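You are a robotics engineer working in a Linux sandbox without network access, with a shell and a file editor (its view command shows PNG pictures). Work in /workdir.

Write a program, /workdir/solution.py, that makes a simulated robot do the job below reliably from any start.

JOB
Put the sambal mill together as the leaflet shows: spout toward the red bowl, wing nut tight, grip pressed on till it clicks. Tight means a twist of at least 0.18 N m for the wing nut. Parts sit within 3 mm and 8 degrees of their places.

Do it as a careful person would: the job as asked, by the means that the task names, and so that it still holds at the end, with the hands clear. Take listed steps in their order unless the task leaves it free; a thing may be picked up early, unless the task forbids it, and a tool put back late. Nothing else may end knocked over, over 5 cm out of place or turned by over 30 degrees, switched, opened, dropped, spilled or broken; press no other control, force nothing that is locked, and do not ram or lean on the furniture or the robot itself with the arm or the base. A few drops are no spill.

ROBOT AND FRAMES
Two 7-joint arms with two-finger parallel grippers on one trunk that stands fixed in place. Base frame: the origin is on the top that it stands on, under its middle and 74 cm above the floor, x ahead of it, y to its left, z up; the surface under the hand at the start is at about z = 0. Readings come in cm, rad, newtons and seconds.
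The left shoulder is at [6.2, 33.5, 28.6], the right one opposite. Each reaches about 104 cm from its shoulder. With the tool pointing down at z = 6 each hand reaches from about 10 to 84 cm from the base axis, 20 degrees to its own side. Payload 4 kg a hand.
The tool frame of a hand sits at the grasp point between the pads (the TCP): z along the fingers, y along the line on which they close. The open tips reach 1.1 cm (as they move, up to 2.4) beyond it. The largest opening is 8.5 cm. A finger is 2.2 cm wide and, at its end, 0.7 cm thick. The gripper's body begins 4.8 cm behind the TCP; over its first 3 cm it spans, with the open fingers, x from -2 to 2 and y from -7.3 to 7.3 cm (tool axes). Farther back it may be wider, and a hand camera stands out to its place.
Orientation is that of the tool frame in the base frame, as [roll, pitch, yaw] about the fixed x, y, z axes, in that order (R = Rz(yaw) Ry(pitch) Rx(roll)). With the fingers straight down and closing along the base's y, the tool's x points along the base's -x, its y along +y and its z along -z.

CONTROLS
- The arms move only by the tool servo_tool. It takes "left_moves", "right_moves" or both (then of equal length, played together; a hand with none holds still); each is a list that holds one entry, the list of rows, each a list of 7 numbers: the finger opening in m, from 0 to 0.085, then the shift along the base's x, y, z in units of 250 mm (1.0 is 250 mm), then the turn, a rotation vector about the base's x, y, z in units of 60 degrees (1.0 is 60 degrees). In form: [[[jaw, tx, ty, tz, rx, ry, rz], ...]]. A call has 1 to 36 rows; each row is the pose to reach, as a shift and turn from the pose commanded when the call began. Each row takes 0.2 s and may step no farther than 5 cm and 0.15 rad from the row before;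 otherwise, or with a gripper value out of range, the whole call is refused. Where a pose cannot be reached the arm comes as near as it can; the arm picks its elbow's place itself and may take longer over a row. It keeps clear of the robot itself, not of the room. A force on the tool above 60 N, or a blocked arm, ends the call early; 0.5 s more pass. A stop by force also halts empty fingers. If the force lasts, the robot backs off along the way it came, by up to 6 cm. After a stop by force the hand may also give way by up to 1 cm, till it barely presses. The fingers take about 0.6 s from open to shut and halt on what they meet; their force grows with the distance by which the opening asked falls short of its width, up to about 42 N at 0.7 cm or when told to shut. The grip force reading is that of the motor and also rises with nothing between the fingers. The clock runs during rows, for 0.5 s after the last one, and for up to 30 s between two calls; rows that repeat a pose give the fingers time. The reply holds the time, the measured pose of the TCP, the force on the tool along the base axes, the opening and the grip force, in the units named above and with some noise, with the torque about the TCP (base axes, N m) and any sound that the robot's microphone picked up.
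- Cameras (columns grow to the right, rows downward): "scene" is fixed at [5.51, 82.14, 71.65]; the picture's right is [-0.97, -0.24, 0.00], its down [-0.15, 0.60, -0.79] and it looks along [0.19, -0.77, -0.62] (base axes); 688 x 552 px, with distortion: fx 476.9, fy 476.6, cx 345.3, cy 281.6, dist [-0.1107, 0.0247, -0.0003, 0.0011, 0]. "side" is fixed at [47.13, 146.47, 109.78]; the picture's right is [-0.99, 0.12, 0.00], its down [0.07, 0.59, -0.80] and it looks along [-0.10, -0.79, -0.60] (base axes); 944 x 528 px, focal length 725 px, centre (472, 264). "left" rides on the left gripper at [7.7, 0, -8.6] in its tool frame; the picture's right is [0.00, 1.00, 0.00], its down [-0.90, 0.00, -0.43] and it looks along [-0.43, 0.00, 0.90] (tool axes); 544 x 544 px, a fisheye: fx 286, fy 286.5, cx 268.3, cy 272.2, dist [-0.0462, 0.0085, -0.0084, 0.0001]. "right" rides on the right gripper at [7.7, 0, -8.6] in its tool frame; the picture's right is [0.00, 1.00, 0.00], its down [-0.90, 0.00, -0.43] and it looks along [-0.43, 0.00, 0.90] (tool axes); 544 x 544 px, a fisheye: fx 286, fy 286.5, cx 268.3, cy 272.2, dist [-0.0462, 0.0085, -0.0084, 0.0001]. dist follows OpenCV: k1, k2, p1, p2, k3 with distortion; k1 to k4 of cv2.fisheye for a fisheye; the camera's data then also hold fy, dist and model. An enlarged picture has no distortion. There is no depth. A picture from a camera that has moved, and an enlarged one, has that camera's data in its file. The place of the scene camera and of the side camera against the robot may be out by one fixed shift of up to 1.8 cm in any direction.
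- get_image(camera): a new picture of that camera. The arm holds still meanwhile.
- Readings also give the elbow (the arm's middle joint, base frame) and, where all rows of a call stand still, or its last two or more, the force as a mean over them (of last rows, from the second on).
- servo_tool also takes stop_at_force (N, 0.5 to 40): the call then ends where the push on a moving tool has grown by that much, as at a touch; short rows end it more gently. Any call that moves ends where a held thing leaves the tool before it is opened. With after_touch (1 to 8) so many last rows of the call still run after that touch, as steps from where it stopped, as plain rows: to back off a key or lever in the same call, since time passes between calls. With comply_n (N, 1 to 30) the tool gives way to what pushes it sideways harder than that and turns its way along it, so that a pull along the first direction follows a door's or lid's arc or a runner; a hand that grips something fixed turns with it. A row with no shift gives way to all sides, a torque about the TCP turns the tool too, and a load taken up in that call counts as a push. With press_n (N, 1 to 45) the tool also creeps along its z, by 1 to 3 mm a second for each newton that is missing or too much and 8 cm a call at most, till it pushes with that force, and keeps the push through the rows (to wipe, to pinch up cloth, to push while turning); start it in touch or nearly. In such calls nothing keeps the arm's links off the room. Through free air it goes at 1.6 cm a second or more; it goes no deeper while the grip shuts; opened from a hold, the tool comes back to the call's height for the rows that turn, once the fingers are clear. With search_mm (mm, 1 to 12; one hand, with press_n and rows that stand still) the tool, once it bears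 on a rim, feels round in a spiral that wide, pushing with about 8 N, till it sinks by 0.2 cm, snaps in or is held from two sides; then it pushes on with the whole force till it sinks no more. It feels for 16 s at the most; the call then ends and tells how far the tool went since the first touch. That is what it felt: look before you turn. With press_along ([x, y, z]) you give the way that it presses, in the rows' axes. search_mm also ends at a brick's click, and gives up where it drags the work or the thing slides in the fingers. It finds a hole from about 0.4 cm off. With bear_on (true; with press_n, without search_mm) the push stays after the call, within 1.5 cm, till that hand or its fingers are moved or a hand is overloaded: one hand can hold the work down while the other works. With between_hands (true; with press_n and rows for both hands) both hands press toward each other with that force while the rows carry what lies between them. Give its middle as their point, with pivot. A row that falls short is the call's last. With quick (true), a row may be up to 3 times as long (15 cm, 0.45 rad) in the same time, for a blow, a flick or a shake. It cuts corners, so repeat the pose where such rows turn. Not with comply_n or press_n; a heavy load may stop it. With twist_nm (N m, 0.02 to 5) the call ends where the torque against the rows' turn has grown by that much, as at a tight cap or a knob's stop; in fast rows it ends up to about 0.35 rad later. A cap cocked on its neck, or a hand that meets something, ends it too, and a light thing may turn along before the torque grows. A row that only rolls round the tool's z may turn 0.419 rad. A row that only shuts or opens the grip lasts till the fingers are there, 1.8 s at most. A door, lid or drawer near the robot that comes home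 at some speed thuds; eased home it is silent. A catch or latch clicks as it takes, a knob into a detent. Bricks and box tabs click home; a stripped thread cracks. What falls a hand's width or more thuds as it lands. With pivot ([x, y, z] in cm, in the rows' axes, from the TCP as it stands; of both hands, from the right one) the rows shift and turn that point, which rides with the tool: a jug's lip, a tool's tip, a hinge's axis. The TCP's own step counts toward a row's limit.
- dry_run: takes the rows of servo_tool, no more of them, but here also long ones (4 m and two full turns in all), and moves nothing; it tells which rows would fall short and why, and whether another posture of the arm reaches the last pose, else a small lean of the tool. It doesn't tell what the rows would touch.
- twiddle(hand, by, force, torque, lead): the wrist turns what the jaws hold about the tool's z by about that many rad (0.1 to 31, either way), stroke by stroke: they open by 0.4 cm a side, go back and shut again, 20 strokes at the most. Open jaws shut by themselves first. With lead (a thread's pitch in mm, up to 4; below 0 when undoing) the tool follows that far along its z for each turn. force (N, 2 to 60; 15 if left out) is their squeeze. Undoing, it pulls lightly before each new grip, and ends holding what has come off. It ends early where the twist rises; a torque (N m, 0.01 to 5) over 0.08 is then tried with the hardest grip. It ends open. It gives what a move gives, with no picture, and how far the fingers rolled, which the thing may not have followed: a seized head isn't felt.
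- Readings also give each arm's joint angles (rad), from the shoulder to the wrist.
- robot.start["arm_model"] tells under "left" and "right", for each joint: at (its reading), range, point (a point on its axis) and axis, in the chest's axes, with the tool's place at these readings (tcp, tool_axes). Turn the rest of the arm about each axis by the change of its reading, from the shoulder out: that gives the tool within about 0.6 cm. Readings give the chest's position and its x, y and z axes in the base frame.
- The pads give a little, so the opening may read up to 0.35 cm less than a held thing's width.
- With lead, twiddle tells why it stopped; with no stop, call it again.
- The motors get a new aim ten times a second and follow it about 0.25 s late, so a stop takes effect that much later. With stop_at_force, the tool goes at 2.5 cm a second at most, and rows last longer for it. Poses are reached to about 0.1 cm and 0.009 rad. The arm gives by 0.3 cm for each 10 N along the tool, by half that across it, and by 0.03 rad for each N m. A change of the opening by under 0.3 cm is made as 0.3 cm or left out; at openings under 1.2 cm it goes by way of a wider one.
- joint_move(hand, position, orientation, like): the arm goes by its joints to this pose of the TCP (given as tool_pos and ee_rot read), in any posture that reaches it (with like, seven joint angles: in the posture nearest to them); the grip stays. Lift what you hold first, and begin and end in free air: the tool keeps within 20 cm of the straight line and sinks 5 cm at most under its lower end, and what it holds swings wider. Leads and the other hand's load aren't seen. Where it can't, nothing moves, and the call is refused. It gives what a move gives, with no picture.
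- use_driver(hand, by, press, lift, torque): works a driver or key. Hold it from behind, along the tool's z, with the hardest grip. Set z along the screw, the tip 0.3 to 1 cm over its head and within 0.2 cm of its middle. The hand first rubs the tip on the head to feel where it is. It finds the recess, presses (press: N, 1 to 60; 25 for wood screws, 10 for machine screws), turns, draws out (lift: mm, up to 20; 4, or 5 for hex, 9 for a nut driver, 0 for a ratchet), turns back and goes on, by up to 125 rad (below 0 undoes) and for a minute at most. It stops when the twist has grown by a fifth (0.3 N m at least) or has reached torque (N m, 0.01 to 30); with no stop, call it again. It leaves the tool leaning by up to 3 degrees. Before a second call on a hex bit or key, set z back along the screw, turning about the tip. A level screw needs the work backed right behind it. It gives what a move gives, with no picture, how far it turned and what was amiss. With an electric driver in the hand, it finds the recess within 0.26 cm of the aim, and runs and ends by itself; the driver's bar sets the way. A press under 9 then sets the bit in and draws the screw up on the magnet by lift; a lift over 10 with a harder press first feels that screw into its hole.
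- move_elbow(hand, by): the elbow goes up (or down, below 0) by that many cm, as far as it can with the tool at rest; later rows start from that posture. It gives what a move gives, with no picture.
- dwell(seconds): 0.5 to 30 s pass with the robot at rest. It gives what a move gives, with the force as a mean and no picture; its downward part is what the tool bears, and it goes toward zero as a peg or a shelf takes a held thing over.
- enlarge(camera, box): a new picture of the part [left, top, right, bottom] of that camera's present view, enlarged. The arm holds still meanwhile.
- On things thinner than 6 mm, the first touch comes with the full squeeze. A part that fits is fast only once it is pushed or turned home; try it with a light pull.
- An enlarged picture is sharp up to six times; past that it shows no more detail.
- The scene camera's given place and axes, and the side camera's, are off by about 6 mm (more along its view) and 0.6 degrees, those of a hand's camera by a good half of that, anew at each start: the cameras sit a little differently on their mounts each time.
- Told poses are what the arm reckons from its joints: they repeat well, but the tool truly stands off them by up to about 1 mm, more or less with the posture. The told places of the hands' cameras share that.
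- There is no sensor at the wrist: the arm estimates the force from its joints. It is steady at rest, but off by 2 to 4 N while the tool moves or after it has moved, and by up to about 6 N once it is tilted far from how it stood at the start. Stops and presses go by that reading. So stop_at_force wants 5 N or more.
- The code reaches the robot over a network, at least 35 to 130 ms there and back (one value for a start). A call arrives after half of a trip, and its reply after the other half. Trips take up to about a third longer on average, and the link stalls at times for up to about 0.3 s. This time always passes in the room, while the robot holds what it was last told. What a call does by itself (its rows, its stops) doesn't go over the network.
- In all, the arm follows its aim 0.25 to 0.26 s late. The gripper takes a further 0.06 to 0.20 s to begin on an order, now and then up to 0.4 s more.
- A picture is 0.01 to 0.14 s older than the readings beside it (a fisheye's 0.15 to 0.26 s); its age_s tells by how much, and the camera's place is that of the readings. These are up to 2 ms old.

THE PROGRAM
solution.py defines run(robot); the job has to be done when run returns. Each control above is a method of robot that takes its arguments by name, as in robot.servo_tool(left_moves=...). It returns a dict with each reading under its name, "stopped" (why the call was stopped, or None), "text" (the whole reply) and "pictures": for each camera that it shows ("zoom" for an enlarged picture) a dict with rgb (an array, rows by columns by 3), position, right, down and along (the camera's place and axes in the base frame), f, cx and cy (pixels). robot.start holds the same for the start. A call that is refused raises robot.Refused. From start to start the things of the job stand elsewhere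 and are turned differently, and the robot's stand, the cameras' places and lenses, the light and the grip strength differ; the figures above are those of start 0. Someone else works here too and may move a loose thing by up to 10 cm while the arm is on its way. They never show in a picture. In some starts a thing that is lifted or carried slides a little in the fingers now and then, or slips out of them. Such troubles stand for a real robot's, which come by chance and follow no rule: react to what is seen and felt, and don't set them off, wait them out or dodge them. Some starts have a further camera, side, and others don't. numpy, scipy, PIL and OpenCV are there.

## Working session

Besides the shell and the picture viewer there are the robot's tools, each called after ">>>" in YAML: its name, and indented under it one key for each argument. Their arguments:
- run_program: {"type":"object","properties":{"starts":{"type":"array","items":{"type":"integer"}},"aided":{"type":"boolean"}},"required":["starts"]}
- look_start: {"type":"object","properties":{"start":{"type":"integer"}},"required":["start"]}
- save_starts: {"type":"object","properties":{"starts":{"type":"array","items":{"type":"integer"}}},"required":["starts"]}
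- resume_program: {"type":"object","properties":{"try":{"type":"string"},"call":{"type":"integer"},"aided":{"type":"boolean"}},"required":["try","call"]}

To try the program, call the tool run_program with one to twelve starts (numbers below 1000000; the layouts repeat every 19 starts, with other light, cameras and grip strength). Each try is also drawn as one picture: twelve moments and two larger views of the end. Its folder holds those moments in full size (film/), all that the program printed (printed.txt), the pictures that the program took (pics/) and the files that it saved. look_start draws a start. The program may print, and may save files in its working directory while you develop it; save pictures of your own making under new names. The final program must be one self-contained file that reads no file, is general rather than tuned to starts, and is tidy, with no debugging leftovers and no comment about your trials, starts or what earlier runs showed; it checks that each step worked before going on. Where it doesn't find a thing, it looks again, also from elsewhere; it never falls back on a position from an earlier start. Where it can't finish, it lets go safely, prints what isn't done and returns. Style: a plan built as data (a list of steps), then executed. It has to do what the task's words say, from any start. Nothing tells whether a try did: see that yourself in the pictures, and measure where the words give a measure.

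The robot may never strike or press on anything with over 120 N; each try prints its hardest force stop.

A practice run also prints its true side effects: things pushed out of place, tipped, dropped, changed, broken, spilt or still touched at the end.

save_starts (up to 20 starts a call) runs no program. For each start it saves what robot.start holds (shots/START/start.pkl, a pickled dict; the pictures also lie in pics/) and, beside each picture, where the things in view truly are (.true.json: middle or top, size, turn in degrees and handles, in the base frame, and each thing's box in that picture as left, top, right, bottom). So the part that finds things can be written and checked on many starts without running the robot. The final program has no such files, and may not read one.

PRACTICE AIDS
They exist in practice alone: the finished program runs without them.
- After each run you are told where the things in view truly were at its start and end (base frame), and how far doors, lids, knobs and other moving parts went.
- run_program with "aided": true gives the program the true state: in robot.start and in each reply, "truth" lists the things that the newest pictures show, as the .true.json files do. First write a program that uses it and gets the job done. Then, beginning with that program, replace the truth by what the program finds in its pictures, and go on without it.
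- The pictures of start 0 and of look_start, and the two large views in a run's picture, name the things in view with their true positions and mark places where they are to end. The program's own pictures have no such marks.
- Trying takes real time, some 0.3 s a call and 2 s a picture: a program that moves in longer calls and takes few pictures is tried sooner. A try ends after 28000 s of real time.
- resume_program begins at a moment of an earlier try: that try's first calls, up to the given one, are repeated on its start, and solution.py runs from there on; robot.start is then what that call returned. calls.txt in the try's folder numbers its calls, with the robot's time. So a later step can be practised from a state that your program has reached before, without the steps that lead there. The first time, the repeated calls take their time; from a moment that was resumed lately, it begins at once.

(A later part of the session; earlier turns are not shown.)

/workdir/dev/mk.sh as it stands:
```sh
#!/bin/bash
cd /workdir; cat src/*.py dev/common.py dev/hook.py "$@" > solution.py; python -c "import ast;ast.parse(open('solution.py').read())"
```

```bash
cd /workdir && cat src/30_shapes.py src/50_views.py
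```

```text
# ---------------------------------------------------------------- edge models
# Edges are arrays of short segments, each a pair of points.

def strokes(corners, step):
    points = [along(a, b, 2 + int(np.linalg.norm(b - a) / step)) for a, b in zip(corners, corners[1:])]
    return np.vstack([np.stack([line[:-1], line[1:]], 1) for line in points])


def ring(radius, z, sides, step):
    count = sides or max(32, int(2 * np.pi * radius / step))
    angles = (np.arange(count + 1) + 0.5) * 2 * np.pi / count
    radius = radius / np.cos(np.pi / count)
    corners = np.c_[radius * np.cos(angles), radius * np.sin(angles), np.full(count + 1, z)]
    return strokes(corners, step) if sides else np.stack([corners[:-1], corners[1:]], 1)


class Solid:
    """A body made from a closed flat outline; a hole counts as a little wider, a body as narrower."""
    CELL = 0.02

    def __init__(self, outline, at=None):
        self.outline = np.array(outline, float)
        self.place = frame() if at is None else at
        self.home = inverse(self.place)
        self.corner = self.outline.min(axis=0) - 4 * self.CELL
        cells = np.round((self.outline - self.corner) / self.CELL).astype(np.int32)
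        filled = cv2.fillPoly(np.zeros(cells.max(axis=0)[::-1] + 5, np.uint8), [cells], 1)
        self.filled = np.array([change(filled, np.ones((5, 5), np.uint8)) for change in (cv2.erode, cv2.dilate)], bool)

    def covers(self, across, up, hole):
        column, row = (np.clip((value - low) / self.CELL + 0.5, 0, size - 1).astype(int)
                       for value, low, size in zip((across, up), self.corner, self.filled.shape[::-1]))
        return self.filled[int(hole), row, column]


class Turned(Solid):
    """A (radius, height) outline swept round z: smoothly, or as a polygon with a flat toward x.

    The corners listed in soft are rounded, and notch is half the width of an opening toward x.
    """

    def __init__(self, outline, sides=0, at=None, soft=(), notch=0.0):
        super().__init__([(radius or -0.1, z) for radius, z in outline], at)
        self.sides, self.soft, self.notch = sides, soft, notch

    def in_notch(self, p):
        return (p[..., 0] > 0) & (np.abs(p[..., 1]) < self.notch)

    def holds(self, points, hole=False):
        p = apply(self.home, points)
        radius = np.hypot(p[..., 0], p[..., 1])
        if self.sides:
            radius = radius * np.cos(wrap(np.arctan2(p[..., 1], p[..., 0]), 2 * np.pi / self.sides))
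        return self.covers(radius, p[..., 2], hole) & ~self.in_notch(p)

    def edges(self, eye, step):
        """The creases, and the outline as seen from the eye."""
        x, y, z = apply(self.home, eye)
        found = []
        for k, (r0, z0) in enumerate(self.outline):
            (r_, z_), (r1, z1) = self.outline[k - 1], self.outline[(k + 1) % len(self.outline)]
            if r0 > 0:
                line = ring(r0, z0, self.sides, step)
                out = line.mean(axis=1)[:, :2] @ (x, y) / r0 - r0
                facing = ((z0 - z_) * out - (r0 - r_) * (z - z0)) * ((z1 - z0) * out - (r1 - r0) * (z - z0))
                found.append(line[facing < 0] if k in self.soft else line)
            if min(r0, r1) <= 0 or z0 == z1:
                continue
            if self.sides:
                angles = (np.arange(self.sides) + 0.5) * 2 * np.pi / self.sides
                r0, r1 = np.array([r0, r1]) / np.cos(np.pi / self.sides)
            else:
                lean = (r0 + (r1 - r0) / (z1 - z0) * (z - z0)) / max(np.hypot(x, y), 1e-6)
                angles = np.arctan2(y, x) + np.arccos(lean) * np.array([-1, 1]) if abs(lean) < 1 else ()
            found += [strokes(np.array([(r0 * np.cos(a), r0 * np.sin(a), z0),
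                                        (r1 * np.cos(a), r1 * np.sin(a), z1)]), step) for a in angles]
        found = np.vstack(found)
        return apply(self.place, found[~self.in_notch(found.mean(axis=1))])


class Slab(Solid):
    """An (x, z) outline that reaches from y = near to y = far."""

    def __init__(self, outline, near, far, at=None):
        super().__init__(outline, at)
        self.near, self.far = near, far

    def holds(self, points, hole=False):
        p = apply(self.home, points)
        between = np.abs(2 * p[..., 1] - self.near - self.far) < abs(self.far - self.near) - 4 * self.CELL
        return between & self.covers(p[..., 0], p[..., 2], hole)

    def edges(self, eye, step):
        faces = np.array([np.insert(self.outline, 1, y, axis=1) for y in (self.near, self.far)])
        lines = [np.vstack([face, face[:1]]) for face in faces] + list(faces.swapaxes(0, 1))
        return apply(self.place, np.vstack([strokes(line, step) for line in lines]))


def tube(inner, outer, bottom, top, **options):
    return Turned([(inner, bottom), (outer, bottom), (outer, top), (inner, top)], **options)


def block(low, high):
    (x0, y0, z0), (x1, y1, z1) = low, high
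    return Slab([(x0, z0), (x1, z0), (x1, z1), (x0, z1)], y0, y1)


@dataclass
class Shape:
    solids: list
    holes: list = field(default_factory=list)     # solids cut out of the others
    plain: list = field(default_factory=list)     # solids that hide edges but show none

    def edge_points(self, eye, step):
        """Points on the edges and the edges' directions there."""
        found = np.vstack([solid.edges(eye, step) for solid in self.solids + self.holes])
        return found.mean(axis=1), unit(found[:, 1] - found[:, 0])

    def hides(self, points, eye):
        steps = np.r_[np.arange(0.04, 0.6, 0.06), np.arange(0.6, 6, 0.13), np.arange(6, 22, 0.3)]
        path = points[:, None] + unit(eye - points)[:, None] * steps[:, None]
        inside = np.any([solid.holds(path) for solid in self.solids + self.plain], axis=0)
        for hole in self.holes:
            inside &= ~hole.holds(path, True)
        return inside.any(axis=1)


# ---------------------------------------------------------------- pictures

MOUNT = np.array([[0, -0.9026, -0.4305, 7.76], [1, 0, 0, 0], [0, -0.4305, 0.9026, -8.6], [0, 0, 0, 1]])


class Lens:
    """A hand camera; fix is the correction to its told place, in its own axes."""

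    def __init__(self, picture):
        self.data = {key: value for key, value in picture.items() if key != "rgb"}
        self.size = picture["rgb"].shape[1::-1]
        self.fix = np.eye(4)


def to_pixels(data, points):
    """Project points given in a camera's own axes."""
    x, y, z = np.moveaxis(points, -1, 0)
    if data.get("model") == "fisheye":
        off = np.maximum(np.hypot(x, y), 1e-9)
        angle = np.minimum(np.arctan2(off, z), 1.3)
        scale = angle * np.polyval(np.r_[data["dist"][::-1], 1], angle ** 2) / off
    else:
        scale = 1 / np.maximum(z, 1e-3)
    return np.stack([data["f"] * x * scale + data["cx"] - 0.5,
                     data.get("fy", data["f"]) * y * scale + data["cy"] - 0.5], -1)


def in_sight(eye, points, blockers):
    """Which points have none of the balls between them and the eye."""
    if len(points) > 1000:
        return np.concatenate([in_sight(eye, some, blockers) for some in np.array_split(points, len(points) // 500)])
    rays, centres = points - eye, blockers[:, :3] - eye
    nearest = unit(rays) @ centres.T
    depth = np.clip(nearest, 0, np.linalg.norm(rays, axis=1, keepdims=True) - 0.15)
    return ~np.any(np.sum(centres ** 2, axis=1) - 2 * depth * nearest + depth ** 2 < blockers[:, 3] ** 2, axis=1)


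class View:
    """One picture from a hand camera, with the balls that may stand in its way."""

    def __init__(self, picture, lens, opening, others=()):
        self.data, self.lens = picture, lens
        self.rgb = picture["rgb"].astype(np.float32)
        self.told = frame(picture["position"])
        self.told[:3, :3] = Rotation.from_matrix(
            np.array([picture["right"], picture["down"], picture["along"]]).T).as_matrix()
        self.tool = self.told @ inverse(MOUNT)
        own = np.vstack([finger_balls(opening), BODY_BALLS[:13]])
        self.blockers = np.vstack([carry(self.tool, own + (0, 0, 0, 0.06)), *others])
        self._slopes, self.plans = {}, {}

    @property
    def pose(self):
        return self.told @ self.lens.fix

    @property
    def eye(self):
        return self.pose[:3, 3]

    def project(self, points, fix=None):
        pose = self.pose if fix is None else self.pose @ fix
        return to_pixels(self.data, (points - pose[:3, 3]) @ pose[:3, :3])

    def pixel_size(self, point):
        """The length that one pixel covers at a point."""
        across = unit(np.cross(point - self.eye, self.pose[:3, 1]))
        return 0.1 / np.linalg.norm(self.project(point + 0.1 * across) - self.project(point))

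    def frames(self, pixels, border=3):
        inside = np.all((pixels > border) & (pixels < np.array(self.rgb.shape[1::-1]) - 1 - border), axis=-1)
        if self.data.get("model") == "fisheye":
            inside &= np.hypot(pixels[..., 0] - self.data["cx"], pixels[..., 1] - self.data["cy"]) < self.data["f"]
        return inside

    def shows(self, points):
        """Which points are in the picture and not behind the robot."""
        return self.frames(self.project(points)) & in_sight(self.eye, points, self.blockers)

    def slopes(self, blur):
        """Colour gradients along columns and rows, scaled to read as the height of a step."""
        blur = round(max(blur, 1.0) * 2) / 2
        if blur not in self._slopes:
            self._slopes = dict(list(self._slopes.items())[-1:])
            smooth = cv2.GaussianBlur(self.rgb, (0, 0), blur) * float(2.5 * np.hypot(blur, 1) / 8)
            self._slopes[blur] = cv2.Sobel(smooth, cv2.CV_32F, 1, 0), cv2.Sobel(smooth, cv2.CV_32F, 0, 1)
        return self._slopes[blur]


def sample(image, pixels):
    flat = pixels.reshape(-1, 2).astype(np.float32)
    pad = -len(flat) % 1024
    flat = np.vstack([flat, np.zeros((pad, 2), np.float32)]).reshape(-1, 1024, 2)
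    values = cv2.remap(image, flat, None, cv2.INTER_LINEAR, borderMode=cv2.BORDER_REPLICATE)
    values = values.reshape((-1,) + image.shape[2:])
    return values[:len(values) - pad].reshape(pixels.shape[:-1] + image.shape[2:])


# ---------------------------------------------------------------- fitting models to pictures

def visible_edges(shape, pose, view, step, screens=()):
    """The model's edge points that the view should show, their normals in the picture, and how many others hide."""
    eye = apply(inverse(pose), view.eye)
    points, directions = shape.edge_points(eye, step)
    facing = ~shape.hides(points, eye)
    keep = facing & view.shows(apply(pose, points))
    for other, place in screens:
        home = inverse(place)
        keep[keep] = ~other.hides(apply(home @ pose, points[keep]), apply(home, view.eye))
    points, directions = points[keep], directions[keep]
    tangents = view.project(apply(pose, points + 0.01 * directions)) - view.project(apply(pose, points))
    return points, unit(tangents)[:, ::-1] * (1, -1), facing.sum() - keep.sum()


def edge_strength(view, pixels, normals, blur):
    """How clearly an edge runs through each pixel across the given normal, from 0 to 1."""
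    across, down = (sample(image, pixels) for image in view.slopes(blur))
    facing = np.sum((across * normals[..., :1] + down * normals[..., 1:]) ** 2, axis=-1)
    askew = np.sum((across * normals[..., 1:] - down * normals[..., :1]) ** 2, axis=-1)
    return facing / (facing + 6 * askew + 14.0 ** 2)


def search(shape, pose, views, reach, turns=(0.0,), steps=8, screens=(), plane=np.eye(3)):
    """Slide and turn the model in a plane (two axes and its normal); give the best pose and its mean edge strength."""
    ticks = np.linspace(-reach, reach, 2 * steps + 1)
    slides = np.array(grid(ticks, ticks, [0])) @ plane
    best = (0.0, pose)
    for turn in turns:
        turned = nudged(pose, np.r_[0, 0, 0, turn * plane[2]])
        total, count, hidden = np.zeros(len(slides)), 0, 0
        for view in views:
            points, normals, unseen = visible_edges(shape, turned, view, max(0.25, reach / steps), screens)
            every = 1 + len(points) // 160
            points, normals, hidden = points[::every], normals[::every], hidden + unseen / every
            if len(points):
                pixels = view.project(apply(turned, points) + slides[:, None])
                blur = 0.4 * reach / steps / view.pixel_size(pose[:3, 3])
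                total += (edge_strength(view, pixels, normals, min(blur, 8)) * view.frames(pixels)).sum(axis=1)
                count += len(points)
        score = total.max() / max(count, 20, 0.6 * (count + hidden))
        if score > best[0]:
            best = (score, shifted(turned, slides[total.argmax()]))
    return best[1], best[0]


def edges_near(view, pixels, normals, reach):
    """For each point up to three edges along its normal: their offsets and weights."""
    offsets = np.arange(-reach - 1, reach + 2)
    tangents = normals[:, ::-1] * (1, -1)
    spots = (pixels[:, None, None] + normals[:, None, None] * offsets[:, None, None]
             + tangents[:, None, None] * np.array([-3, -1.5, 0, 1.5, 3])[:, None])
    across, down = (sample(image, spots).mean(axis=2) for image in view.slopes(1))
    height = np.linalg.norm(across * normals[:, None, :1] + down * normals[:, None, 1:], axis=-1)
    askew = np.linalg.norm(across * normals[:, None, 1:] - down * normals[:, None, :1], axis=-1)
    before, here, after = height[:, :-2], height[:, 1:-1], height[:, 2:]
    peak = (here >= before) & (here > after) & (here > 5) & (here > 2 * askew[:, 1:-1])
    place = offsets[1:-1] + 0.5 * (before - after) / np.minimum(before - 2 * here + after, -1e-6)
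    order = np.argsort(-here * peak, axis=1)[:, :3]
    weight = peak * here ** 2 / (here ** 2 + 14.0 ** 2)
    return np.take_along_axis(place * peak, order, 1), np.take_along_axis(weight, order, 1)


FLAT = (5, 5, 0, 0, 0, 0.5)
SURE, CLEAR = 0.55, 0.68  # the support from which a fit is believed, and from which no better one is sought


@dataclass
class Fit:
    pose: np.ndarray
    support: float        # the share of the model's visible edges that the pictures bear out
    fixes: list           # for each camera, how it has to be moved in its own axes
    shown: float = 0.0    # the length of those edges
    hidden: float = 0.0   # the length of those that other things hide

    @property
    def proof(self):
        """The support, or less if much of the thing is hidden."""
        return self.support * min(1, self.shown / (0.6 * (self.shown + self.hidden) + 1e-9))


def refine(shape, pose, views, doubt=FLAT, slack=0.25, screens=(), camera_doubt=(0,) * 6, anchor=None):
    """Fit the pose to the edges in the views.

    doubt is how far the pose may be off in x, y, z and the three turns (0 holds it fixed), and camera_doubt
    the same for each camera. An anchor, one of the screens, is taken to be in place and shows the cameras' errors.
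    """
    lenses = list(dict.fromkeys(view.lens for view in views))
    doubts = np.r_[doubt, np.tile(camera_doubt, len(lenses))]
    free = np.flatnonzero(doubts)
    state = np.zeros(len(doubts))

    def matches(view, body, width):
        """For each visible edge point: how its pixel moves with the state, and the edges near it."""
        first = 6 + 6 * lenses.index(view.lens)

        def place(state):
            return nudged(pose, state[:6]) if body is shape else anchor[1]

        def project(points, state):
            return view.project(apply(place(state), points), nudged(np.eye(4), state[first:first + 6]))

        size = view.pixel_size(nudged(pose, state[:6])[:3, 3])
        hiding = [screen for screen in [*screens, (shape, nudged(pose, state[:6]))] if screen[0] is not body]
        step = max(0.08, 7 * size)
        points, normals, hidden = visible_edges(body, place(state), view, step, hiding)
        lengths[:] += np.array([len(points), hidden]) * step * (body is shape)
        if len(points) < 5:
            return None
        pixels, spread = project(points, state), max(width / size / 2, 0.022 / size, 1.0)
        slopes = [np.sum((project(points, state + 1e-4 * np.eye(len(state))[k]) - pixels) * normals, 1) / 1e-4 for k in free]
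        return (np.array(slopes).T, *edges_near(view, pixels, normals, int(2 * spread) + 2),
                np.full((len(points), 1), spread), np.full((len(points), 1), body is shape))

    for width in slack * np.array([1, 0.4, 0.15, 0]):
        lengths = np.zeros(2)
        rows = [matches(view, body, width) for view in views for body in [shape] + ([anchor[0]] if anchor else [])]
        if not any(row and row[-1].any() for row in rows):
            return Fit(pose, 0.0, [np.eye(4)] * len(lenses))
        slopes, offsets, weights, spread, own = (np.vstack(column) for column in zip(*filter(None, rows)))
        step = np.zeros(len(free))
        for shrink in (1, 1, 0.8, 0.8, 0.6, 0.6):
            misses = offsets - (slopes @ step)[:, None]
            noise = np.maximum(spread * shrink, 0.9)
            belief = weights * np.exp(-0.5 * (misses / noise) ** 2)
            belief = belief / (belief.sum(axis=1, keepdims=True) + 0.15) / noise ** 2
            normal = slopes.T @ (slopes * belief.sum(axis=1, keepdims=True)) + np.diag(doubts[free] ** -2)
            step = np.linalg.solve(normal, slopes.T @ (belief * offsets).sum(axis=1) - state[free] / doubts[free] ** 2)
        state[free] += step
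    borne_out = np.any((np.abs(misses) < 1.8 * spread) & (weights > 0.15), axis=1)
    return Fit(nudged(pose, state[:6]), float(borne_out[own[:, 0]].mean()),
               [nudged(np.eye(4), step) for step in state[6:].reshape(-1, 6)], *lengths)
```

```bash
cd /workdir && bash dev/mk.sh dev/h_log.py && df -h /workdir | tail -1 && cat dev/rep.py
```

```text
/dev/vda        252G  8.4G   73G  11% /
import sys,glob,re
for d in sorted(glob.glob(f'/workdir/runs/{sys.argv[1]}_*'),key=lambda s:int(s.split('start')[1])):
    n=int(d.split('start')[1]); L=open(d+'/log.txt').read().split('\n')
    print(f'-- {n} (layout {n%19})',[l.split('cpu')[-1] for l in L if l.startswith('==')][-1:])
    for l in L:
        if re.search('TROUBLE|BAD|REFUSED|heard: (?!snap)|tilt [1-9]',l) or ('TRUTH moved' in l and len(sys.argv)>2): print('   ',l.strip()[:190])
```

>>> run_program:
  starts: [79,75,68,69,71,81,82,83,85,87,89,91]
  aided: true

```text
start 79: the program ran to its end; ended at 1078 s after 502 calls; force stops 0; side effects: none; picture: runs/031_start79/film.png
truly, at the start (base frame, cm): spouted pan middle [26.7, 25.4, 1.2], turned 157.0 degrees; lower burr middle [29.0, 9.5, 1.5], turned -7.0 degrees; brass spacer middle [3.2, -10.7, 1.9], turned -79.0 degrees; upper burr middle [-5.5, -25.7, 4.7], turned 102.0 degrees; hopper middle [24.9, -22.4, 2.9], turned 25.0 degrees; crank middle [37.3, -37.4, 1.5], turned 50.0 degrees; nylon washer middle [4.2, -16.2, 2.1], turned -79.0 degrees; wing nut middle [9.8, 9.2, 1.0], turned -68.0 degrees; crank grip middle [5.0, 22.9, 2.9], turned 14.0 degrees; leaflet middle [50.7, -7.4, 13.3], turned -87.0 degrees; sambal bowl middle [19.0, 9.5, 2.1], turned 180.0 degrees
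truly, at the end (base frame, cm): spouted pan middle [19.0, 0.0, 6.7], turned -90.0 degrees; lower burr middle [19.0, -2.0, 7.4], turned -27.0 degrees; brass spacer middle [19.0, -2.0, 8.9], turned -65.0 degrees; upper burr middle [19.0, -2.0, 13.9], turned 85.0 degrees; hopper middle [19.0, -2.0, 13.7], turned 20.0 degrees; crank middle [18.5, -6.9, 18.5], turned -96.0 degrees; nylon washer middle [19.1, -2.0, 19.0], turned 169.0 degrees; wing nut middle [19.0, -2.0, 20.5], turned -114.0 degrees; crank grip middle [18.0, -11.9, 20.9], turned 38.0 degrees; sealed shallot tub middle [35.0, 48.0, 4.0], turned -90.0 degrees; sealed chilli tub middle [35.0, -52.0, 4.0], turned -90.0 degrees
The wing nut bears a twist of 0.28 N m.
[493] heard: snap
The mill is assembled.

start 75: the program ran to its end; ended at 1034 s after 508 calls; force stops 0; side effects: none; picture: runs/031_start75/film.png
truly, at the start (base frame, cm): spouted pan middle [30.6, 47.7, 1.2], turned -5.0 degrees; lower burr middle [40.6, 33.3, 1.5], turned -104.0 degrees; brass spacer middle [24.3, 10.8, 1.9], turned -90.0 degrees; upper burr middle [32.0, 8.9, 4.7], turned 163.0 degrees; hopper middle [23.7, -22.4, 2.9], turned 15.0 degrees; crank middle [16.1, -0.9, 1.5], turned -101.0 degrees; nylon washer middle [24.2, 5.2, 2.1], turned -90.0 degrees; wing nut middle [16.9, 56.1, 1.0], turned -49.0 degrees; crank grip middle [42.7, 60.7, 2.9], turned -66.0 degrees; leaflet middle [60.5, 24.7, 13.3], turned -86.0 degrees; sambal bowl middle [29.0, 34.5, 2.1], turned 180.0 degrees; peg board middle [24.3, 8.0, 1.0], turned -90.0 degrees; sealed chilli tub middle [45.0, -27.0, 4.0], turned -90.0 degrees
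truly, at the end (base frame, cm): spouted pan middle [29.1, 24.9, 6.7], turned -91.0 degrees; lower burr middle [28.9, 23.0, 7.4], turned -89.0 degrees; brass spacer middle [29.0, 23.0, 8.9], turned -80.0 degrees; upper burr middle [29.0, 23.0, 13.9], turned 149.0 degrees; hopper middle [29.0, 22.9, 13.7], turned 13.0 degrees; crank middle [28.8, 18.0, 18.5], turned -92.0 degrees; nylon washer middle [29.1, 23.1, 19.0], turned 175.0 degrees; wing nut middle [29.0, 23.0, 20.5], turned -151.0 degrees; crank grip middle [28.6, 13.0, 20.9], turned -156.0 degrees; sealed chilli tub middle [45.0, -27.0, 4.0], turned -90.0 degrees; sambal bowl middle [29.0, 34.5, 2.1], turned 180.0 degrees
The wing nut bears a twist of 0.26 N m.
[497] heard: snap
The mill is assembled.

start 68: the program ran to its end; ended at 1190 s after 520 calls; force stops 0; side effects: none; picture: runs/031_start68/film.png
truly, at the start (base frame, cm): spouted pan middle [36.1, 18.2, 1.2], turned -89.0 degrees; lower burr middle [12.3, -4.8, 1.5], turned -85.0 degrees; brass spacer middle [20.5, -14.5, 1.9], turned -81.0 degrees; upper burr middle [9.9, -23.0, 4.7], turned 180.0 degrees; hopper middle [38.2, -36.2, 2.9], turned 37.0 degrees; crank middle [16.8, -43.4, 1.5], turned -166.0 degrees; nylon washer middle [21.4, -20.0, 2.1], turned -81.0 degrees; wing nut middle [9.7, 15.3, 1.0], turned 149.0 degrees; crank grip middle [8.2, 2.9, 2.9], turned -148.0 degrees; leaflet middle [55.1, -3.6, 13.3], turned -90.0 degrees; sambal bowl middle [24.0, 9.5, 2.1], turned 180.0 degrees
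truly, at the end (base frame, cm): spouted pan middle [24.0, -0.1, 6.7], turned -90.0 degrees; lower burr middle [24.0, -2.0, 7.4], turned 154.0 degrees; brass spacer middle [24.0, -2.0, 8.9], turned -66.0 degrees; upper burr middle [24.0, -2.0, 13.9], turned -152.0 degrees; hopper middle [24.1, -2.1, 13.7], turned 153.0 degrees; crank middle [23.8, -7.0, 18.5], turned -92.0 degrees; nylon washer middle [24.0, -2.0, 19.0], turned -140.0 degrees; wing nut middle [24.0, -2.0, 20.5], turned -63.0 degrees; crank grip middle [23.6, -12.0, 20.9], turned 120.0 degrees; sealed shallot tub middle [40.0, 48.0, 4.0], turned -90.0 degrees; sealed chilli tub middle [40.0, -52.0, 4.0], turned -90.0 degrees
The wing nut bears a twist of 0.33 N m.
[508] heard: snap
The mill is assembled.

start 69: the program ran to its end; ended at 1248 s after 609 calls; force stops 0; side effects: none; picture: runs/031_start69/film.png
truly, at the start (base frame, cm): spouted pan middle [26.3, 28.4, 1.2], turned -11.0 degrees; lower burr middle [39.4, 2.4, 1.5], turned -14.0 degrees; brass spacer middle [20.6, -12.7, 1.9], turned -87.0 degrees; upper burr middle [-5.3, -12.4, 4.7], turned 170.0 degrees; hopper middle [25.3, -29.4, 2.9], turned 153.0 degrees; crank middle [14.4, -38.5, 1.5], turned -99.0 degrees; nylon washer middle [20.9, -18.3, 2.1], turned -87.0 degrees; wing nut middle [20.2, 44.9, 1.0], turned 85.0 degrees; crank grip middle [4.4, 23.2, 2.9], turned 110.0 degrees; leaflet middle [54.5, 1.7, 13.3], turned -89.0 degrees; sambal bowl middle [24.0, 14.5, 2.1], turned 180.0 degrees
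truly, at the end (base frame, cm): spouted pan middle [24.1, 4.9, 6.7], turned -91.0 degrees; lower burr middle [24.0, 3.0, 7.4], turned -29.0 degrees; brass spacer middle [24.0, 3.0, 8.9], turned -112.0 degrees; upper burr middle [24.0, 3.0, 13.9], turned -85.0 degrees; hopper middle [23.9, 3.0, 13.7], turned -55.0 degrees; crank middle [24.3, -2.0, 18.5], turned -87.0 degrees; nylon washer middle [24.1, 3.0, 19.0], turned 175.0 degrees; wing nut middle [24.0, 3.0, 20.5], turned -65.0 degrees; crank grip middle [24.6, -7.0, 20.9], turned 98.0 degrees; sealed chilli tub middle [40.0, -47.0, 4.0], turned -90.0 degrees; sealed shallot tub middle [40.0, 53.0, 4.0], turned -90.0 degrees
The wing nut bears a twist of 0.36 N m.
[600] heard: snap
The mill is assembled.

start 71: the program ran to its end; ended at 1102 s after 502 calls; force stops 0; side effects: none; picture: runs/031_start71/film.png
truly, at the start (base frame, cm): spouted pan middle [33.6, 2.6, 1.2], turned -145.0 degrees; lower burr middle [8.5, 16.4, 1.5], turned 104.0 degrees; brass spacer middle [3.1, -13.1, 1.9], turned -127.0 degrees; upper burr middle [-17.7, -7.7, 4.7], turned 109.0 degrees; hopper middle [19.9, -10.6, 2.9], turned 143.0 degrees; crank middle [-17.3, -24.0, 1.5], turned 159.0 degrees; nylon washer middle [-0.2, -17.6, 2.1], turned -127.0 degrees; wing nut middle [39.5, 30.2, 1.0], turned -99.0 degrees; crank grip middle [41.4, 37.1, 2.9], turned -30.0 degrees; sambal bowl middle [23.7, 11.0, 2.1], turned 135.0 degrees; leaflet middle [44.5, -13.1, 13.3], turned -138.0 degrees; sealed shallot tub middle [62.2, 26.9, 4.0], turned -135.0 degrees
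truly, at the end (base frame, cm): spouted pan middle [16.9, 4.2, 6.7], turned -135.0 degrees; lower burr middle [15.5, 2.9, 7.4], turned 45.0 degrees; brass spacer middle [15.5, 2.8, 8.9], turned -127.0 degrees; upper burr middle [15.5, 2.8, 13.9], turned 104.0 degrees; hopper middle [15.5, 2.8, 13.7], turned 96.0 degrees; crank middle [11.9, -0.6, 18.5], turned -137.0 degrees; nylon washer middle [15.6, 2.8, 19.0], turned 131.0 degrees; wing nut middle [15.6, 2.8, 20.5], turned 96.0 degrees; crank grip middle [8.3, -4.1, 20.9], turned -165.0 degrees; leaflet middle [44.5, -13.1, 13.3], turned -138.0 degrees
The wing nut bears a twist of 0.41 N m.
[492] heard: snap
The mill is assembled.

start 81: the program ran to its end; ended at 1123 s after 522 calls; force stops 0; side effects: none; picture: runs/031_start81/film.png
truly, at the start (base frame, cm): spouted pan middle [25.5, 24.0, 1.2], turned -78.0 degrees; lower burr middle [9.4, 4.7, 1.5], turned -87.0 degrees; brass spacer middle [12.2, -17.1, 1.9], turned -101.0 degrees; upper burr middle [-0.5, -13.9, 4.7], turned -154.0 degrees; hopper middle [30.4, -29.6, 2.9], turned 23.0 degrees; crank middle [30.8, -16.1, 1.5], turned 167.0 degrees; nylon washer middle [11.1, -22.6, 2.1], turned -101.0 degrees; wing nut middle [11.3, 12.5, 1.0], turned -27.0 degrees; crank grip middle [12.7, 25.8, 2.9], turned 4.0 degrees; leaflet middle [55.1, -14.0, 13.3], turned -94.0 degrees; sambal bowl middle [24.0, 9.5, 2.1], turned 180.0 degrees
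truly, at the end (base frame, cm): spouted pan middle [24.0, -0.1, 6.7], turned -90.0 degrees; lower burr middle [24.0, -2.0, 7.4], turned -148.0 degrees; brass spacer middle [24.0, -2.0, 8.9], turned -118.0 degrees; upper burr middle [24.0, -2.0, 13.9], turned -92.0 degrees; hopper middle [24.0, -2.1, 13.7], turned 18.0 degrees; crank middle [23.7, -7.0, 18.5], turned -94.0 degrees; nylon washer middle [24.1, -2.0, 19.0], turned 172.0 degrees; wing nut middle [24.0, -2.0, 20.5], turned 112.0 degrees; crank grip middle [23.4, -12.0, 20.9], turned -15.0 degrees; sealed shallot tub middle [40.0, 48.0, 4.0], turned -90.0 degrees; sealed chilli tub middle [40.0, -52.0, 4.0], turned -90.0 degrees
The wing nut bears a twist of 0.35 N m.
[513] heard: snap
The mill is assembled.

start 82: the program ran to its end; ended at 1140 s after 546 calls; force stops 0; side effects: none; picture: runs/031_start82/film.png
truly, at the start (base frame, cm): spouted pan middle [35.0, 40.6, 1.2], turned 150.0 degrees; lower burr middle [5.6, 20.5, 1.5], turned -98.0 degrees; brass spacer middle [16.5, -6.2, 1.9], turned -58.0 degrees; upper burr middle [40.3, 2.4, 4.7], turned -147.0 degrees; hopper middle [42.4, -19.4, 2.9], turned -69.0 degrees; crank middle [21.4, 5.3, 1.5], turned -88.0 degrees; nylon washer middle [19.5, -11.0, 2.1], turned -58.0 degrees; wing nut middle [15.9, 44.4, 1.0], turned -154.0 degrees; crank grip middle [16.0, 12.4, 2.9], turned 17.0 degrees; peg board middle [18.0, -8.6, 1.0], turned -58.0 degrees; sambal bowl middle [29.0, 19.5, 2.1], turned 180.0 degrees; leaflet middle [60.9, 10.3, 13.3], turned -89.0 degrees
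truly, at the end (base frame, cm): spouted pan middle [29.0, 9.9, 6.7], turned -90.0 degrees; lower burr middle [29.0, 8.0, 7.4], turned -88.0 degrees; brass spacer middle [29.0, 8.0, 8.9], turned -173.0 degrees; upper burr middle [29.0, 7.9, 13.9], turned -92.0 degrees; hopper middle [29.1, 7.9, 13.7], turned -39.0 degrees; crank middle [28.8, 3.0, 18.5], turned -93.0 degrees; nylon washer middle [29.1, 8.0, 19.0], turned 179.0 degrees; wing nut middle [29.0, 8.0, 20.5], turned 139.0 degrees; crank grip middle [28.5, -2.0, 20.9], turned -76.0 degrees; sealed chilli tub middle [45.0, -42.0, 4.0], turned -90.0 degrees; sealed shallot tub middle [45.0, 58.0, 4.0], turned -90.0 degrees
The wing nut bears a twist of 0.27 N m.
[537] heard: snap
The mill is assembled.

start 83: the program ran to its end; ended at 1133 s after 522 calls; force stops 0; side effects: none; picture: runs/031_start83/film.png
truly, at the start (base frame, cm): spouted pan middle [46.3, 52.7, 1.2], turned 61.0 degrees; lower burr middle [10.3, 48.6, 1.5], turned 164.0 degrees; brass spacer middle [24.1, 9.3, 1.9], turned -115.0 degrees; upper burr middle [7.0, 11.6, 4.7], turned 24.0 degrees; hopper middle [36.2, 8.4, 2.9], turned 176.0 degrees; crank middle [12.8, -7.7, 1.5], turned 163.0 degrees; nylon washer middle [21.8, 4.2, 2.1], turned -115.0 degrees; wing nut middle [34.8, 54.6, 1.0], turned 94.0 degrees; crank grip middle [18.3, 56.5, 2.9], turned 68.0 degrees; leaflet middle [58.5, 16.6, 13.3], turned -78.0 degrees; peg board middle [22.9, 6.8, 1.0], turned -115.0 degrees; sambal bowl middle [29.0, 34.5, 2.1], turned 180.0 degrees
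truly, at the end (base frame, cm): spouted pan middle [29.0, 25.0, 6.7], turned -91.0 degrees; lower burr middle [29.0, 23.0, 7.4], turned -30.0 degrees; brass spacer middle [29.0, 23.0, 8.9], turned -84.0 degrees; upper burr middle [29.0, 22.9, 13.9], turned 148.0 degrees; hopper middle [29.1, 22.8, 13.7], turned 175.0 degrees; crank middle [28.8, 18.0, 18.5], turned -93.0 degrees; nylon washer middle [29.1, 23.0, 19.0], turned 162.0 degrees; wing nut middle [29.0, 23.0, 20.5], turned -180.0 degrees; crank grip middle [28.6, 13.0, 20.9], turned -28.0 degrees; sealed chilli tub middle [45.0, -27.0, 4.0], turned -90.0 degrees; sambal bowl middle [29.0, 34.5, 2.1], turned 180.0 degrees
[119] heard: thud
lower burr on the boss: the left arm was stopped: stopped (left hand): the held thing left the tool; the commanded pose is now the measured one
The wing nut bears a twist of 0.37 N m.
[511] heard: snap
The mill is assembled.

start 85: the program ran to its end; ended at 1240 s after 551 calls; force stops 0; side effects: none; picture: runs/031_start85/film.png
truly, at the start (base frame, cm): spouted pan middle [35.6, 50.3, 1.2], turned -26.0 degrees; lower burr middle [32.8, 26.1, 1.5], turned 16.0 degrees; brass spacer middle [10.6, 11.4, 1.9], turned -100.0 degrees; upper burr middle [28.5, 35.0, 4.7], turned 172.0 degrees; hopper middle [21.7, 3.6, 2.9], turned -62.0 degrees; crank middle [-3.3, 17.8, 1.5], turned -112.0 degrees; nylon washer middle [9.6, 5.9, 2.1], turned -100.0 degrees; wing nut middle [17.9, 54.1, 1.0], turned 105.0 degrees; crank grip middle [5.5, 68.5, 2.9], turned 19.0 degrees; leaflet middle [48.2, 18.6, 13.3], turned -90.0 degrees; sealed shallot tub middle [35.0, 73.0, 4.0], turned -90.0 degrees
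truly, at the end (base frame, cm): spouted pan middle [19.0, 24.9, 6.7], turned -90.0 degrees; lower burr middle [19.0, 23.0, 7.4], turned 30.0 degrees; brass spacer middle [19.1, 23.0, 8.9], turned -158.0 degrees; upper burr middle [19.0, 23.0, 13.9], turned -91.0 degrees; hopper middle [19.0, 23.0, 13.7], turned -63.0 degrees; crank middle [18.8, 18.0, 18.5], turned -93.0 degrees; nylon washer middle [19.1, 23.0, 19.0], turned 167.0 degrees; wing nut middle [19.0, 23.0, 20.5], turned 13.0 degrees; crank grip middle [18.6, 13.0, 20.9], turned -72.0 degrees; sealed chilli tub middle [35.0, -27.0, 4.0], turned -90.0 degrees
upper burr on the spacer: the upper burr is no longer where it was
The wing nut bears a twist of 0.33 N m.
[541] heard: snap
The mill is assembled.

start 87: the program ran to its end; ended at 1485 s after 608 calls; force stops 0; side effects: none; picture: runs/031_start87/film.png
truly, at the start (base frame, cm): spouted pan middle [36.1, 18.2, 1.2], turned -89.0 degrees; lower burr middle [12.3, -4.8, 1.5], turned -85.0 degrees; brass spacer middle [20.5, -14.5, 1.9], turned -81.0 degrees; upper burr middle [9.9, -23.0, 4.7], turned 180.0 degrees; hopper middle [38.2, -36.2, 2.9], turned 37.0 degrees; crank middle [16.8, -43.4, 1.5], turned -166.0 degrees; nylon washer middle [21.4, -20.0, 2.1], turned -81.0 degrees; wing nut middle [9.7, 15.3, 1.0], turned 149.0 degrees; crank grip middle [8.2, 2.9, 2.9], turned -148.0 degrees; leaflet middle [55.1, -3.6, 13.3], turned -90.0 degrees; sambal bowl middle [24.0, 9.5, 2.1], turned 180.0 degrees
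truly, at the end (base frame, cm): spouted pan middle [24.0, 0.0, 6.7], turned -88.0 degrees; lower burr middle [24.0, -2.0, 7.4], turned 152.0 degrees; brass spacer middle [24.0, -2.0, 8.9], turned -69.0 degrees; upper burr middle [24.0, -2.0, 13.9], turned -89.0 degrees; hopper middle [23.9, -1.9, 13.7], turned 151.0 degrees; crank middle [23.9, -6.9, 18.5], turned -91.0 degrees; nylon washer middle [24.1, -2.0, 19.0], turned -146.0 degrees; wing nut middle [24.0, -2.0, 20.5], turned -67.0 degrees; crank grip middle [23.8, -12.0, 20.9], turned 121.0 degrees; sealed shallot tub middle [40.0, 48.0, 4.0], turned -90.0 degrees; sealed chilli tub middle [40.0, -52.0, 4.0], turned -90.0 degrees
[213] heard: thud
upper burr on the spacer: the left arm was stopped: stopped (left hand): the held thing left the tool; the commanded pose is now the measured one
The wing nut bears a twist of 0.45 N m.
[595] heard: snap
The mill is assembled.

start 89: the program ran to its end; ended at 1114 s after 519 calls; force stops 0; side effects: none; picture: runs/031_start89/film.png
truly, at the start (base frame, cm): spouted pan middle [35.0, 32.8, 1.2], turned 117.0 degrees; lower burr middle [6.3, 16.0, 1.5], turned -166.0 degrees; brass spacer middle [14.9, -14.3, 1.9], turned -55.0 degrees; upper burr middle [29.8, -25.6, 4.7], turned -63.0 degrees; hopper middle [43.7, -27.0, 2.9], turned -6.0 degrees; crank middle [38.0, -9.8, 1.5], turned 19.0 degrees; nylon washer middle [18.1, -18.9, 2.1], turned -55.0 degrees; wing nut middle [23.1, 41.5, 1.0], turned -161.0 degrees; crank grip middle [10.9, 8.3, 2.9], turned 117.0 degrees; sambal bowl middle [29.0, 14.5, 2.1], turned 180.0 degrees; leaflet middle [60.7, 4.6, 13.3], turned -89.0 degrees
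truly, at the end (base frame, cm): spouted pan middle [29.0, 5.0, 6.7], turned -90.0 degrees; lower burr middle [28.9, 3.0, 7.4], turned 150.0 degrees; brass spacer middle [29.0, 3.0, 8.9], turned -176.0 degrees; upper burr middle [29.0, 3.0, 13.9], turned -30.0 degrees; hopper middle [29.0, 2.9, 13.7], turned 24.0 degrees; crank middle [29.0, -2.0, 18.5], turned -91.0 degrees; nylon washer middle [29.0, 3.1, 19.0], turned 175.0 degrees; wing nut middle [29.0, 3.0, 20.5], turned 117.0 degrees; crank grip middle [28.9, -7.0, 20.9], turned 26.0 degrees; sealed chilli tub middle [45.0, -47.0, 4.0], turned -90.0 degrees; sealed shallot tub middle [45.0, 53.0, 4.0], turned -90.0 degrees
The wing nut bears a twist of 0.39 N m.
[506] heard: snap
The mill is assembled.

start 91: the program ran to its end; ended at 1250 s after 567 calls; force stops 0; side effects: none; picture: runs/031_start91/film.png
truly, at the start (base frame, cm): spouted pan middle [20.5, 23.5, 1.2], turned -75.0 degrees; lower burr middle [12.3, 9.0, 1.5], turned -6.0 degrees; brass spacer middle [11.5, -13.2, 1.9], turned -119.0 degrees; upper burr middle [27.5, -14.3, 4.7], turned -85.0 degrees; hopper middle [23.0, -28.4, 2.9], turned -21.0 degrees; crank middle [21.9, -45.5, 1.5], turned 158.0 degrees; nylon washer middle [8.8, -18.1, 2.1], turned -119.0 degrees; wing nut middle [24.8, 38.4, 1.0], turned -144.0 degrees; crank grip middle [8.6, -1.9, 2.9], turned -115.0 degrees; leaflet middle [53.9, 9.6, 13.3], turned -93.0 degrees; sambal bowl middle [24.0, 9.5, 2.1], turned 180.0 degrees; sealed chilli tub middle [40.0, -52.0, 4.0], turned -90.0 degrees
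truly, at the end (base frame, cm): spouted pan middle [24.0, -0.1, 6.7], turned -90.0 degrees; lower burr middle [24.0, -2.0, 7.4], turned -95.0 degrees; brass spacer middle [24.0, -2.1, 8.9], turned -65.0 degrees; upper burr middle [24.0, -2.0, 13.9], turned -29.0 degrees; hopper middle [24.0, -2.1, 13.7], turned -20.0 degrees; crank middle [24.1, -7.0, 18.5], turned -89.0 degrees; nylon washer middle [24.0, -1.9, 19.0], turned 178.0 degrees; wing nut middle [24.0, -2.0, 20.5], turned -112.0 degrees; crank grip middle [24.2, -12.0, 20.9], turned -68.0 degrees; sealed shallot tub middle [40.0, 48.0, 4.0], turned -90.0 degrees; sealed chilli tub middle [40.0, -52.0, 4.0], turned -90.0 degrees
The wing nut bears a twist of 0.39 N m.
grip on the crank's pin: the crank grip is no longer where it was
[558] heard: snap
The mill is assembled.
```

```bash
cd /workdir && python dev/rep.py 031 | uniq -c | cut -c1-150; for d in runs/031_*; do echo -n "$(basename $d): "; awk '/== crank on/,/== nylon/' $d/log.txt | grep -E "stop_at_force': 7.0|search_mm|follow_base|TROUBLE" | sed -E "s/.*follow_base upper burr \[[^]]*\] \[ *[-0-9.]+ +[-0-9.]+ +([-0-9.]+) *\].*/fb\1/; s/.*search_mm.* z=([0-9.]+).*/S\1/; s/.*stop_at_force.* z=([0-9.]+).*/L\1/; s/.*TROUBLE.*/T/" | tr '\n' ' ' | cut -c1-170; done
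```

```text
      1 -- 68 (layout 11) [' 309']
      2     REFUSED the left arm refused: it found no way there; nothing moved
      1 -- 69 (layout 12) [' 210']
      1 -- 71 (layout 14) [' 206']
      1 -- 75 (layout 18) [' 561']
      1 -- 79 (layout 3) [' 182']
      1 -- 81 (layout 5) [' 190']
      1 -- 82 (layout 6) [' 172']
      1     IDENT crank [22.  6.] 156 | crank69 | crank err 0.51,1 BAD 4s
      1 -- 83 (layout 7) [' 166']
      1     [119 291s] l joint  [17.6  47.5  20.41] z=17.69 F [-0.3  0.2 -1.8] Mz -0.01 w 4.55 stopped (left hand): the held thing left the tool; the 
      1     TROUBLE the left arm was stopped: stopped (left hand): the held thing left the tool; the commanded pose is now the measured one
      1 -- 85 (layout 9) [' 245']
      1     TROUBLE the upper burr is no longer where it was
      1 -- 87 (layout 11) [' 529']
      2     REFUSED the right arm refused: it found no way there; nothing moved
      1     [213 537s] l joint  [ 26.79 -12.1   29.39] z=21.98 F [-1.3 -1.4  0.2] Mz 0.01 w 1.52 stopped (left hand): the held thing left the tool; th
      1     TROUBLE the left arm was stopped: stopped (left hand): the held thing left the tool; the commanded pose is now the measured one
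      1     IDENT upper burr [37. -2.] 177 | upper28 upper78 hoppe19 upper78 | upper burr [40.54 -3.84  3.1 ] tilt 104 ([36.0, -3.9, 2.0], 103) 15s
      1     REFUSED the left arm refused: it found no way there; nothing moved
      1 -- 89 (layout 13) [' 163']
      1 -- 91 (layout 15) [' 522']
      1     TROUBLE the crank grip is no longer where it was
031_start68: fb-1.5 L17.04 
031_start69: L2.46 L0.06 fb0.7 L18.58 S17.40 L17.35 S17.28 fb0.9 L17.15 fb-2. L18.11 S17.19 L17.18 fb-2.2 L17.06 
031_start71: fb-2.7 L18.67 S17.04 L17.04 
031_start75: fb-1.4 L18.71 S17.20 L17.19 fb-0. L17.05 
031_start79: fb2.2 L18.46 S17.42 L17.42 S17.37 fb8.6 L17.08 
031_start81: fb-2.3 L18.35 S17.41 L17.38 S17.34 fb14.8 L17.17 fb3.6 L18.40 S16.82 L16.82 
031_start82: L2.50 [263 567s] l servo {'stop_at_force': 7.0} [ 38.04 -15.6    3.77] z=-0.00 F [-1.4  0.6  2.9] Mz -0.04 w 0.79 stopped in row 25 (left hand): the force on the tool cha
031_start83: fb1.2 L17.04 
031_start85: fb-0.1 L18.34 S16.86 L16.86 fb0.2 L17.02 
031_start87: fb1.8 L17.88 S17.20 L17.21 S17.23 fb1. L17.09 
031_start89: fb0.7 L18.63 S17.04 L17.03 
031_start91: L2.41 L0.01 fb-0.4 L18.47 S17.24 L17.24 S17.17 fb0.6 L17.04 fb0.5 L18.44 S16.66 L16.66 
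```

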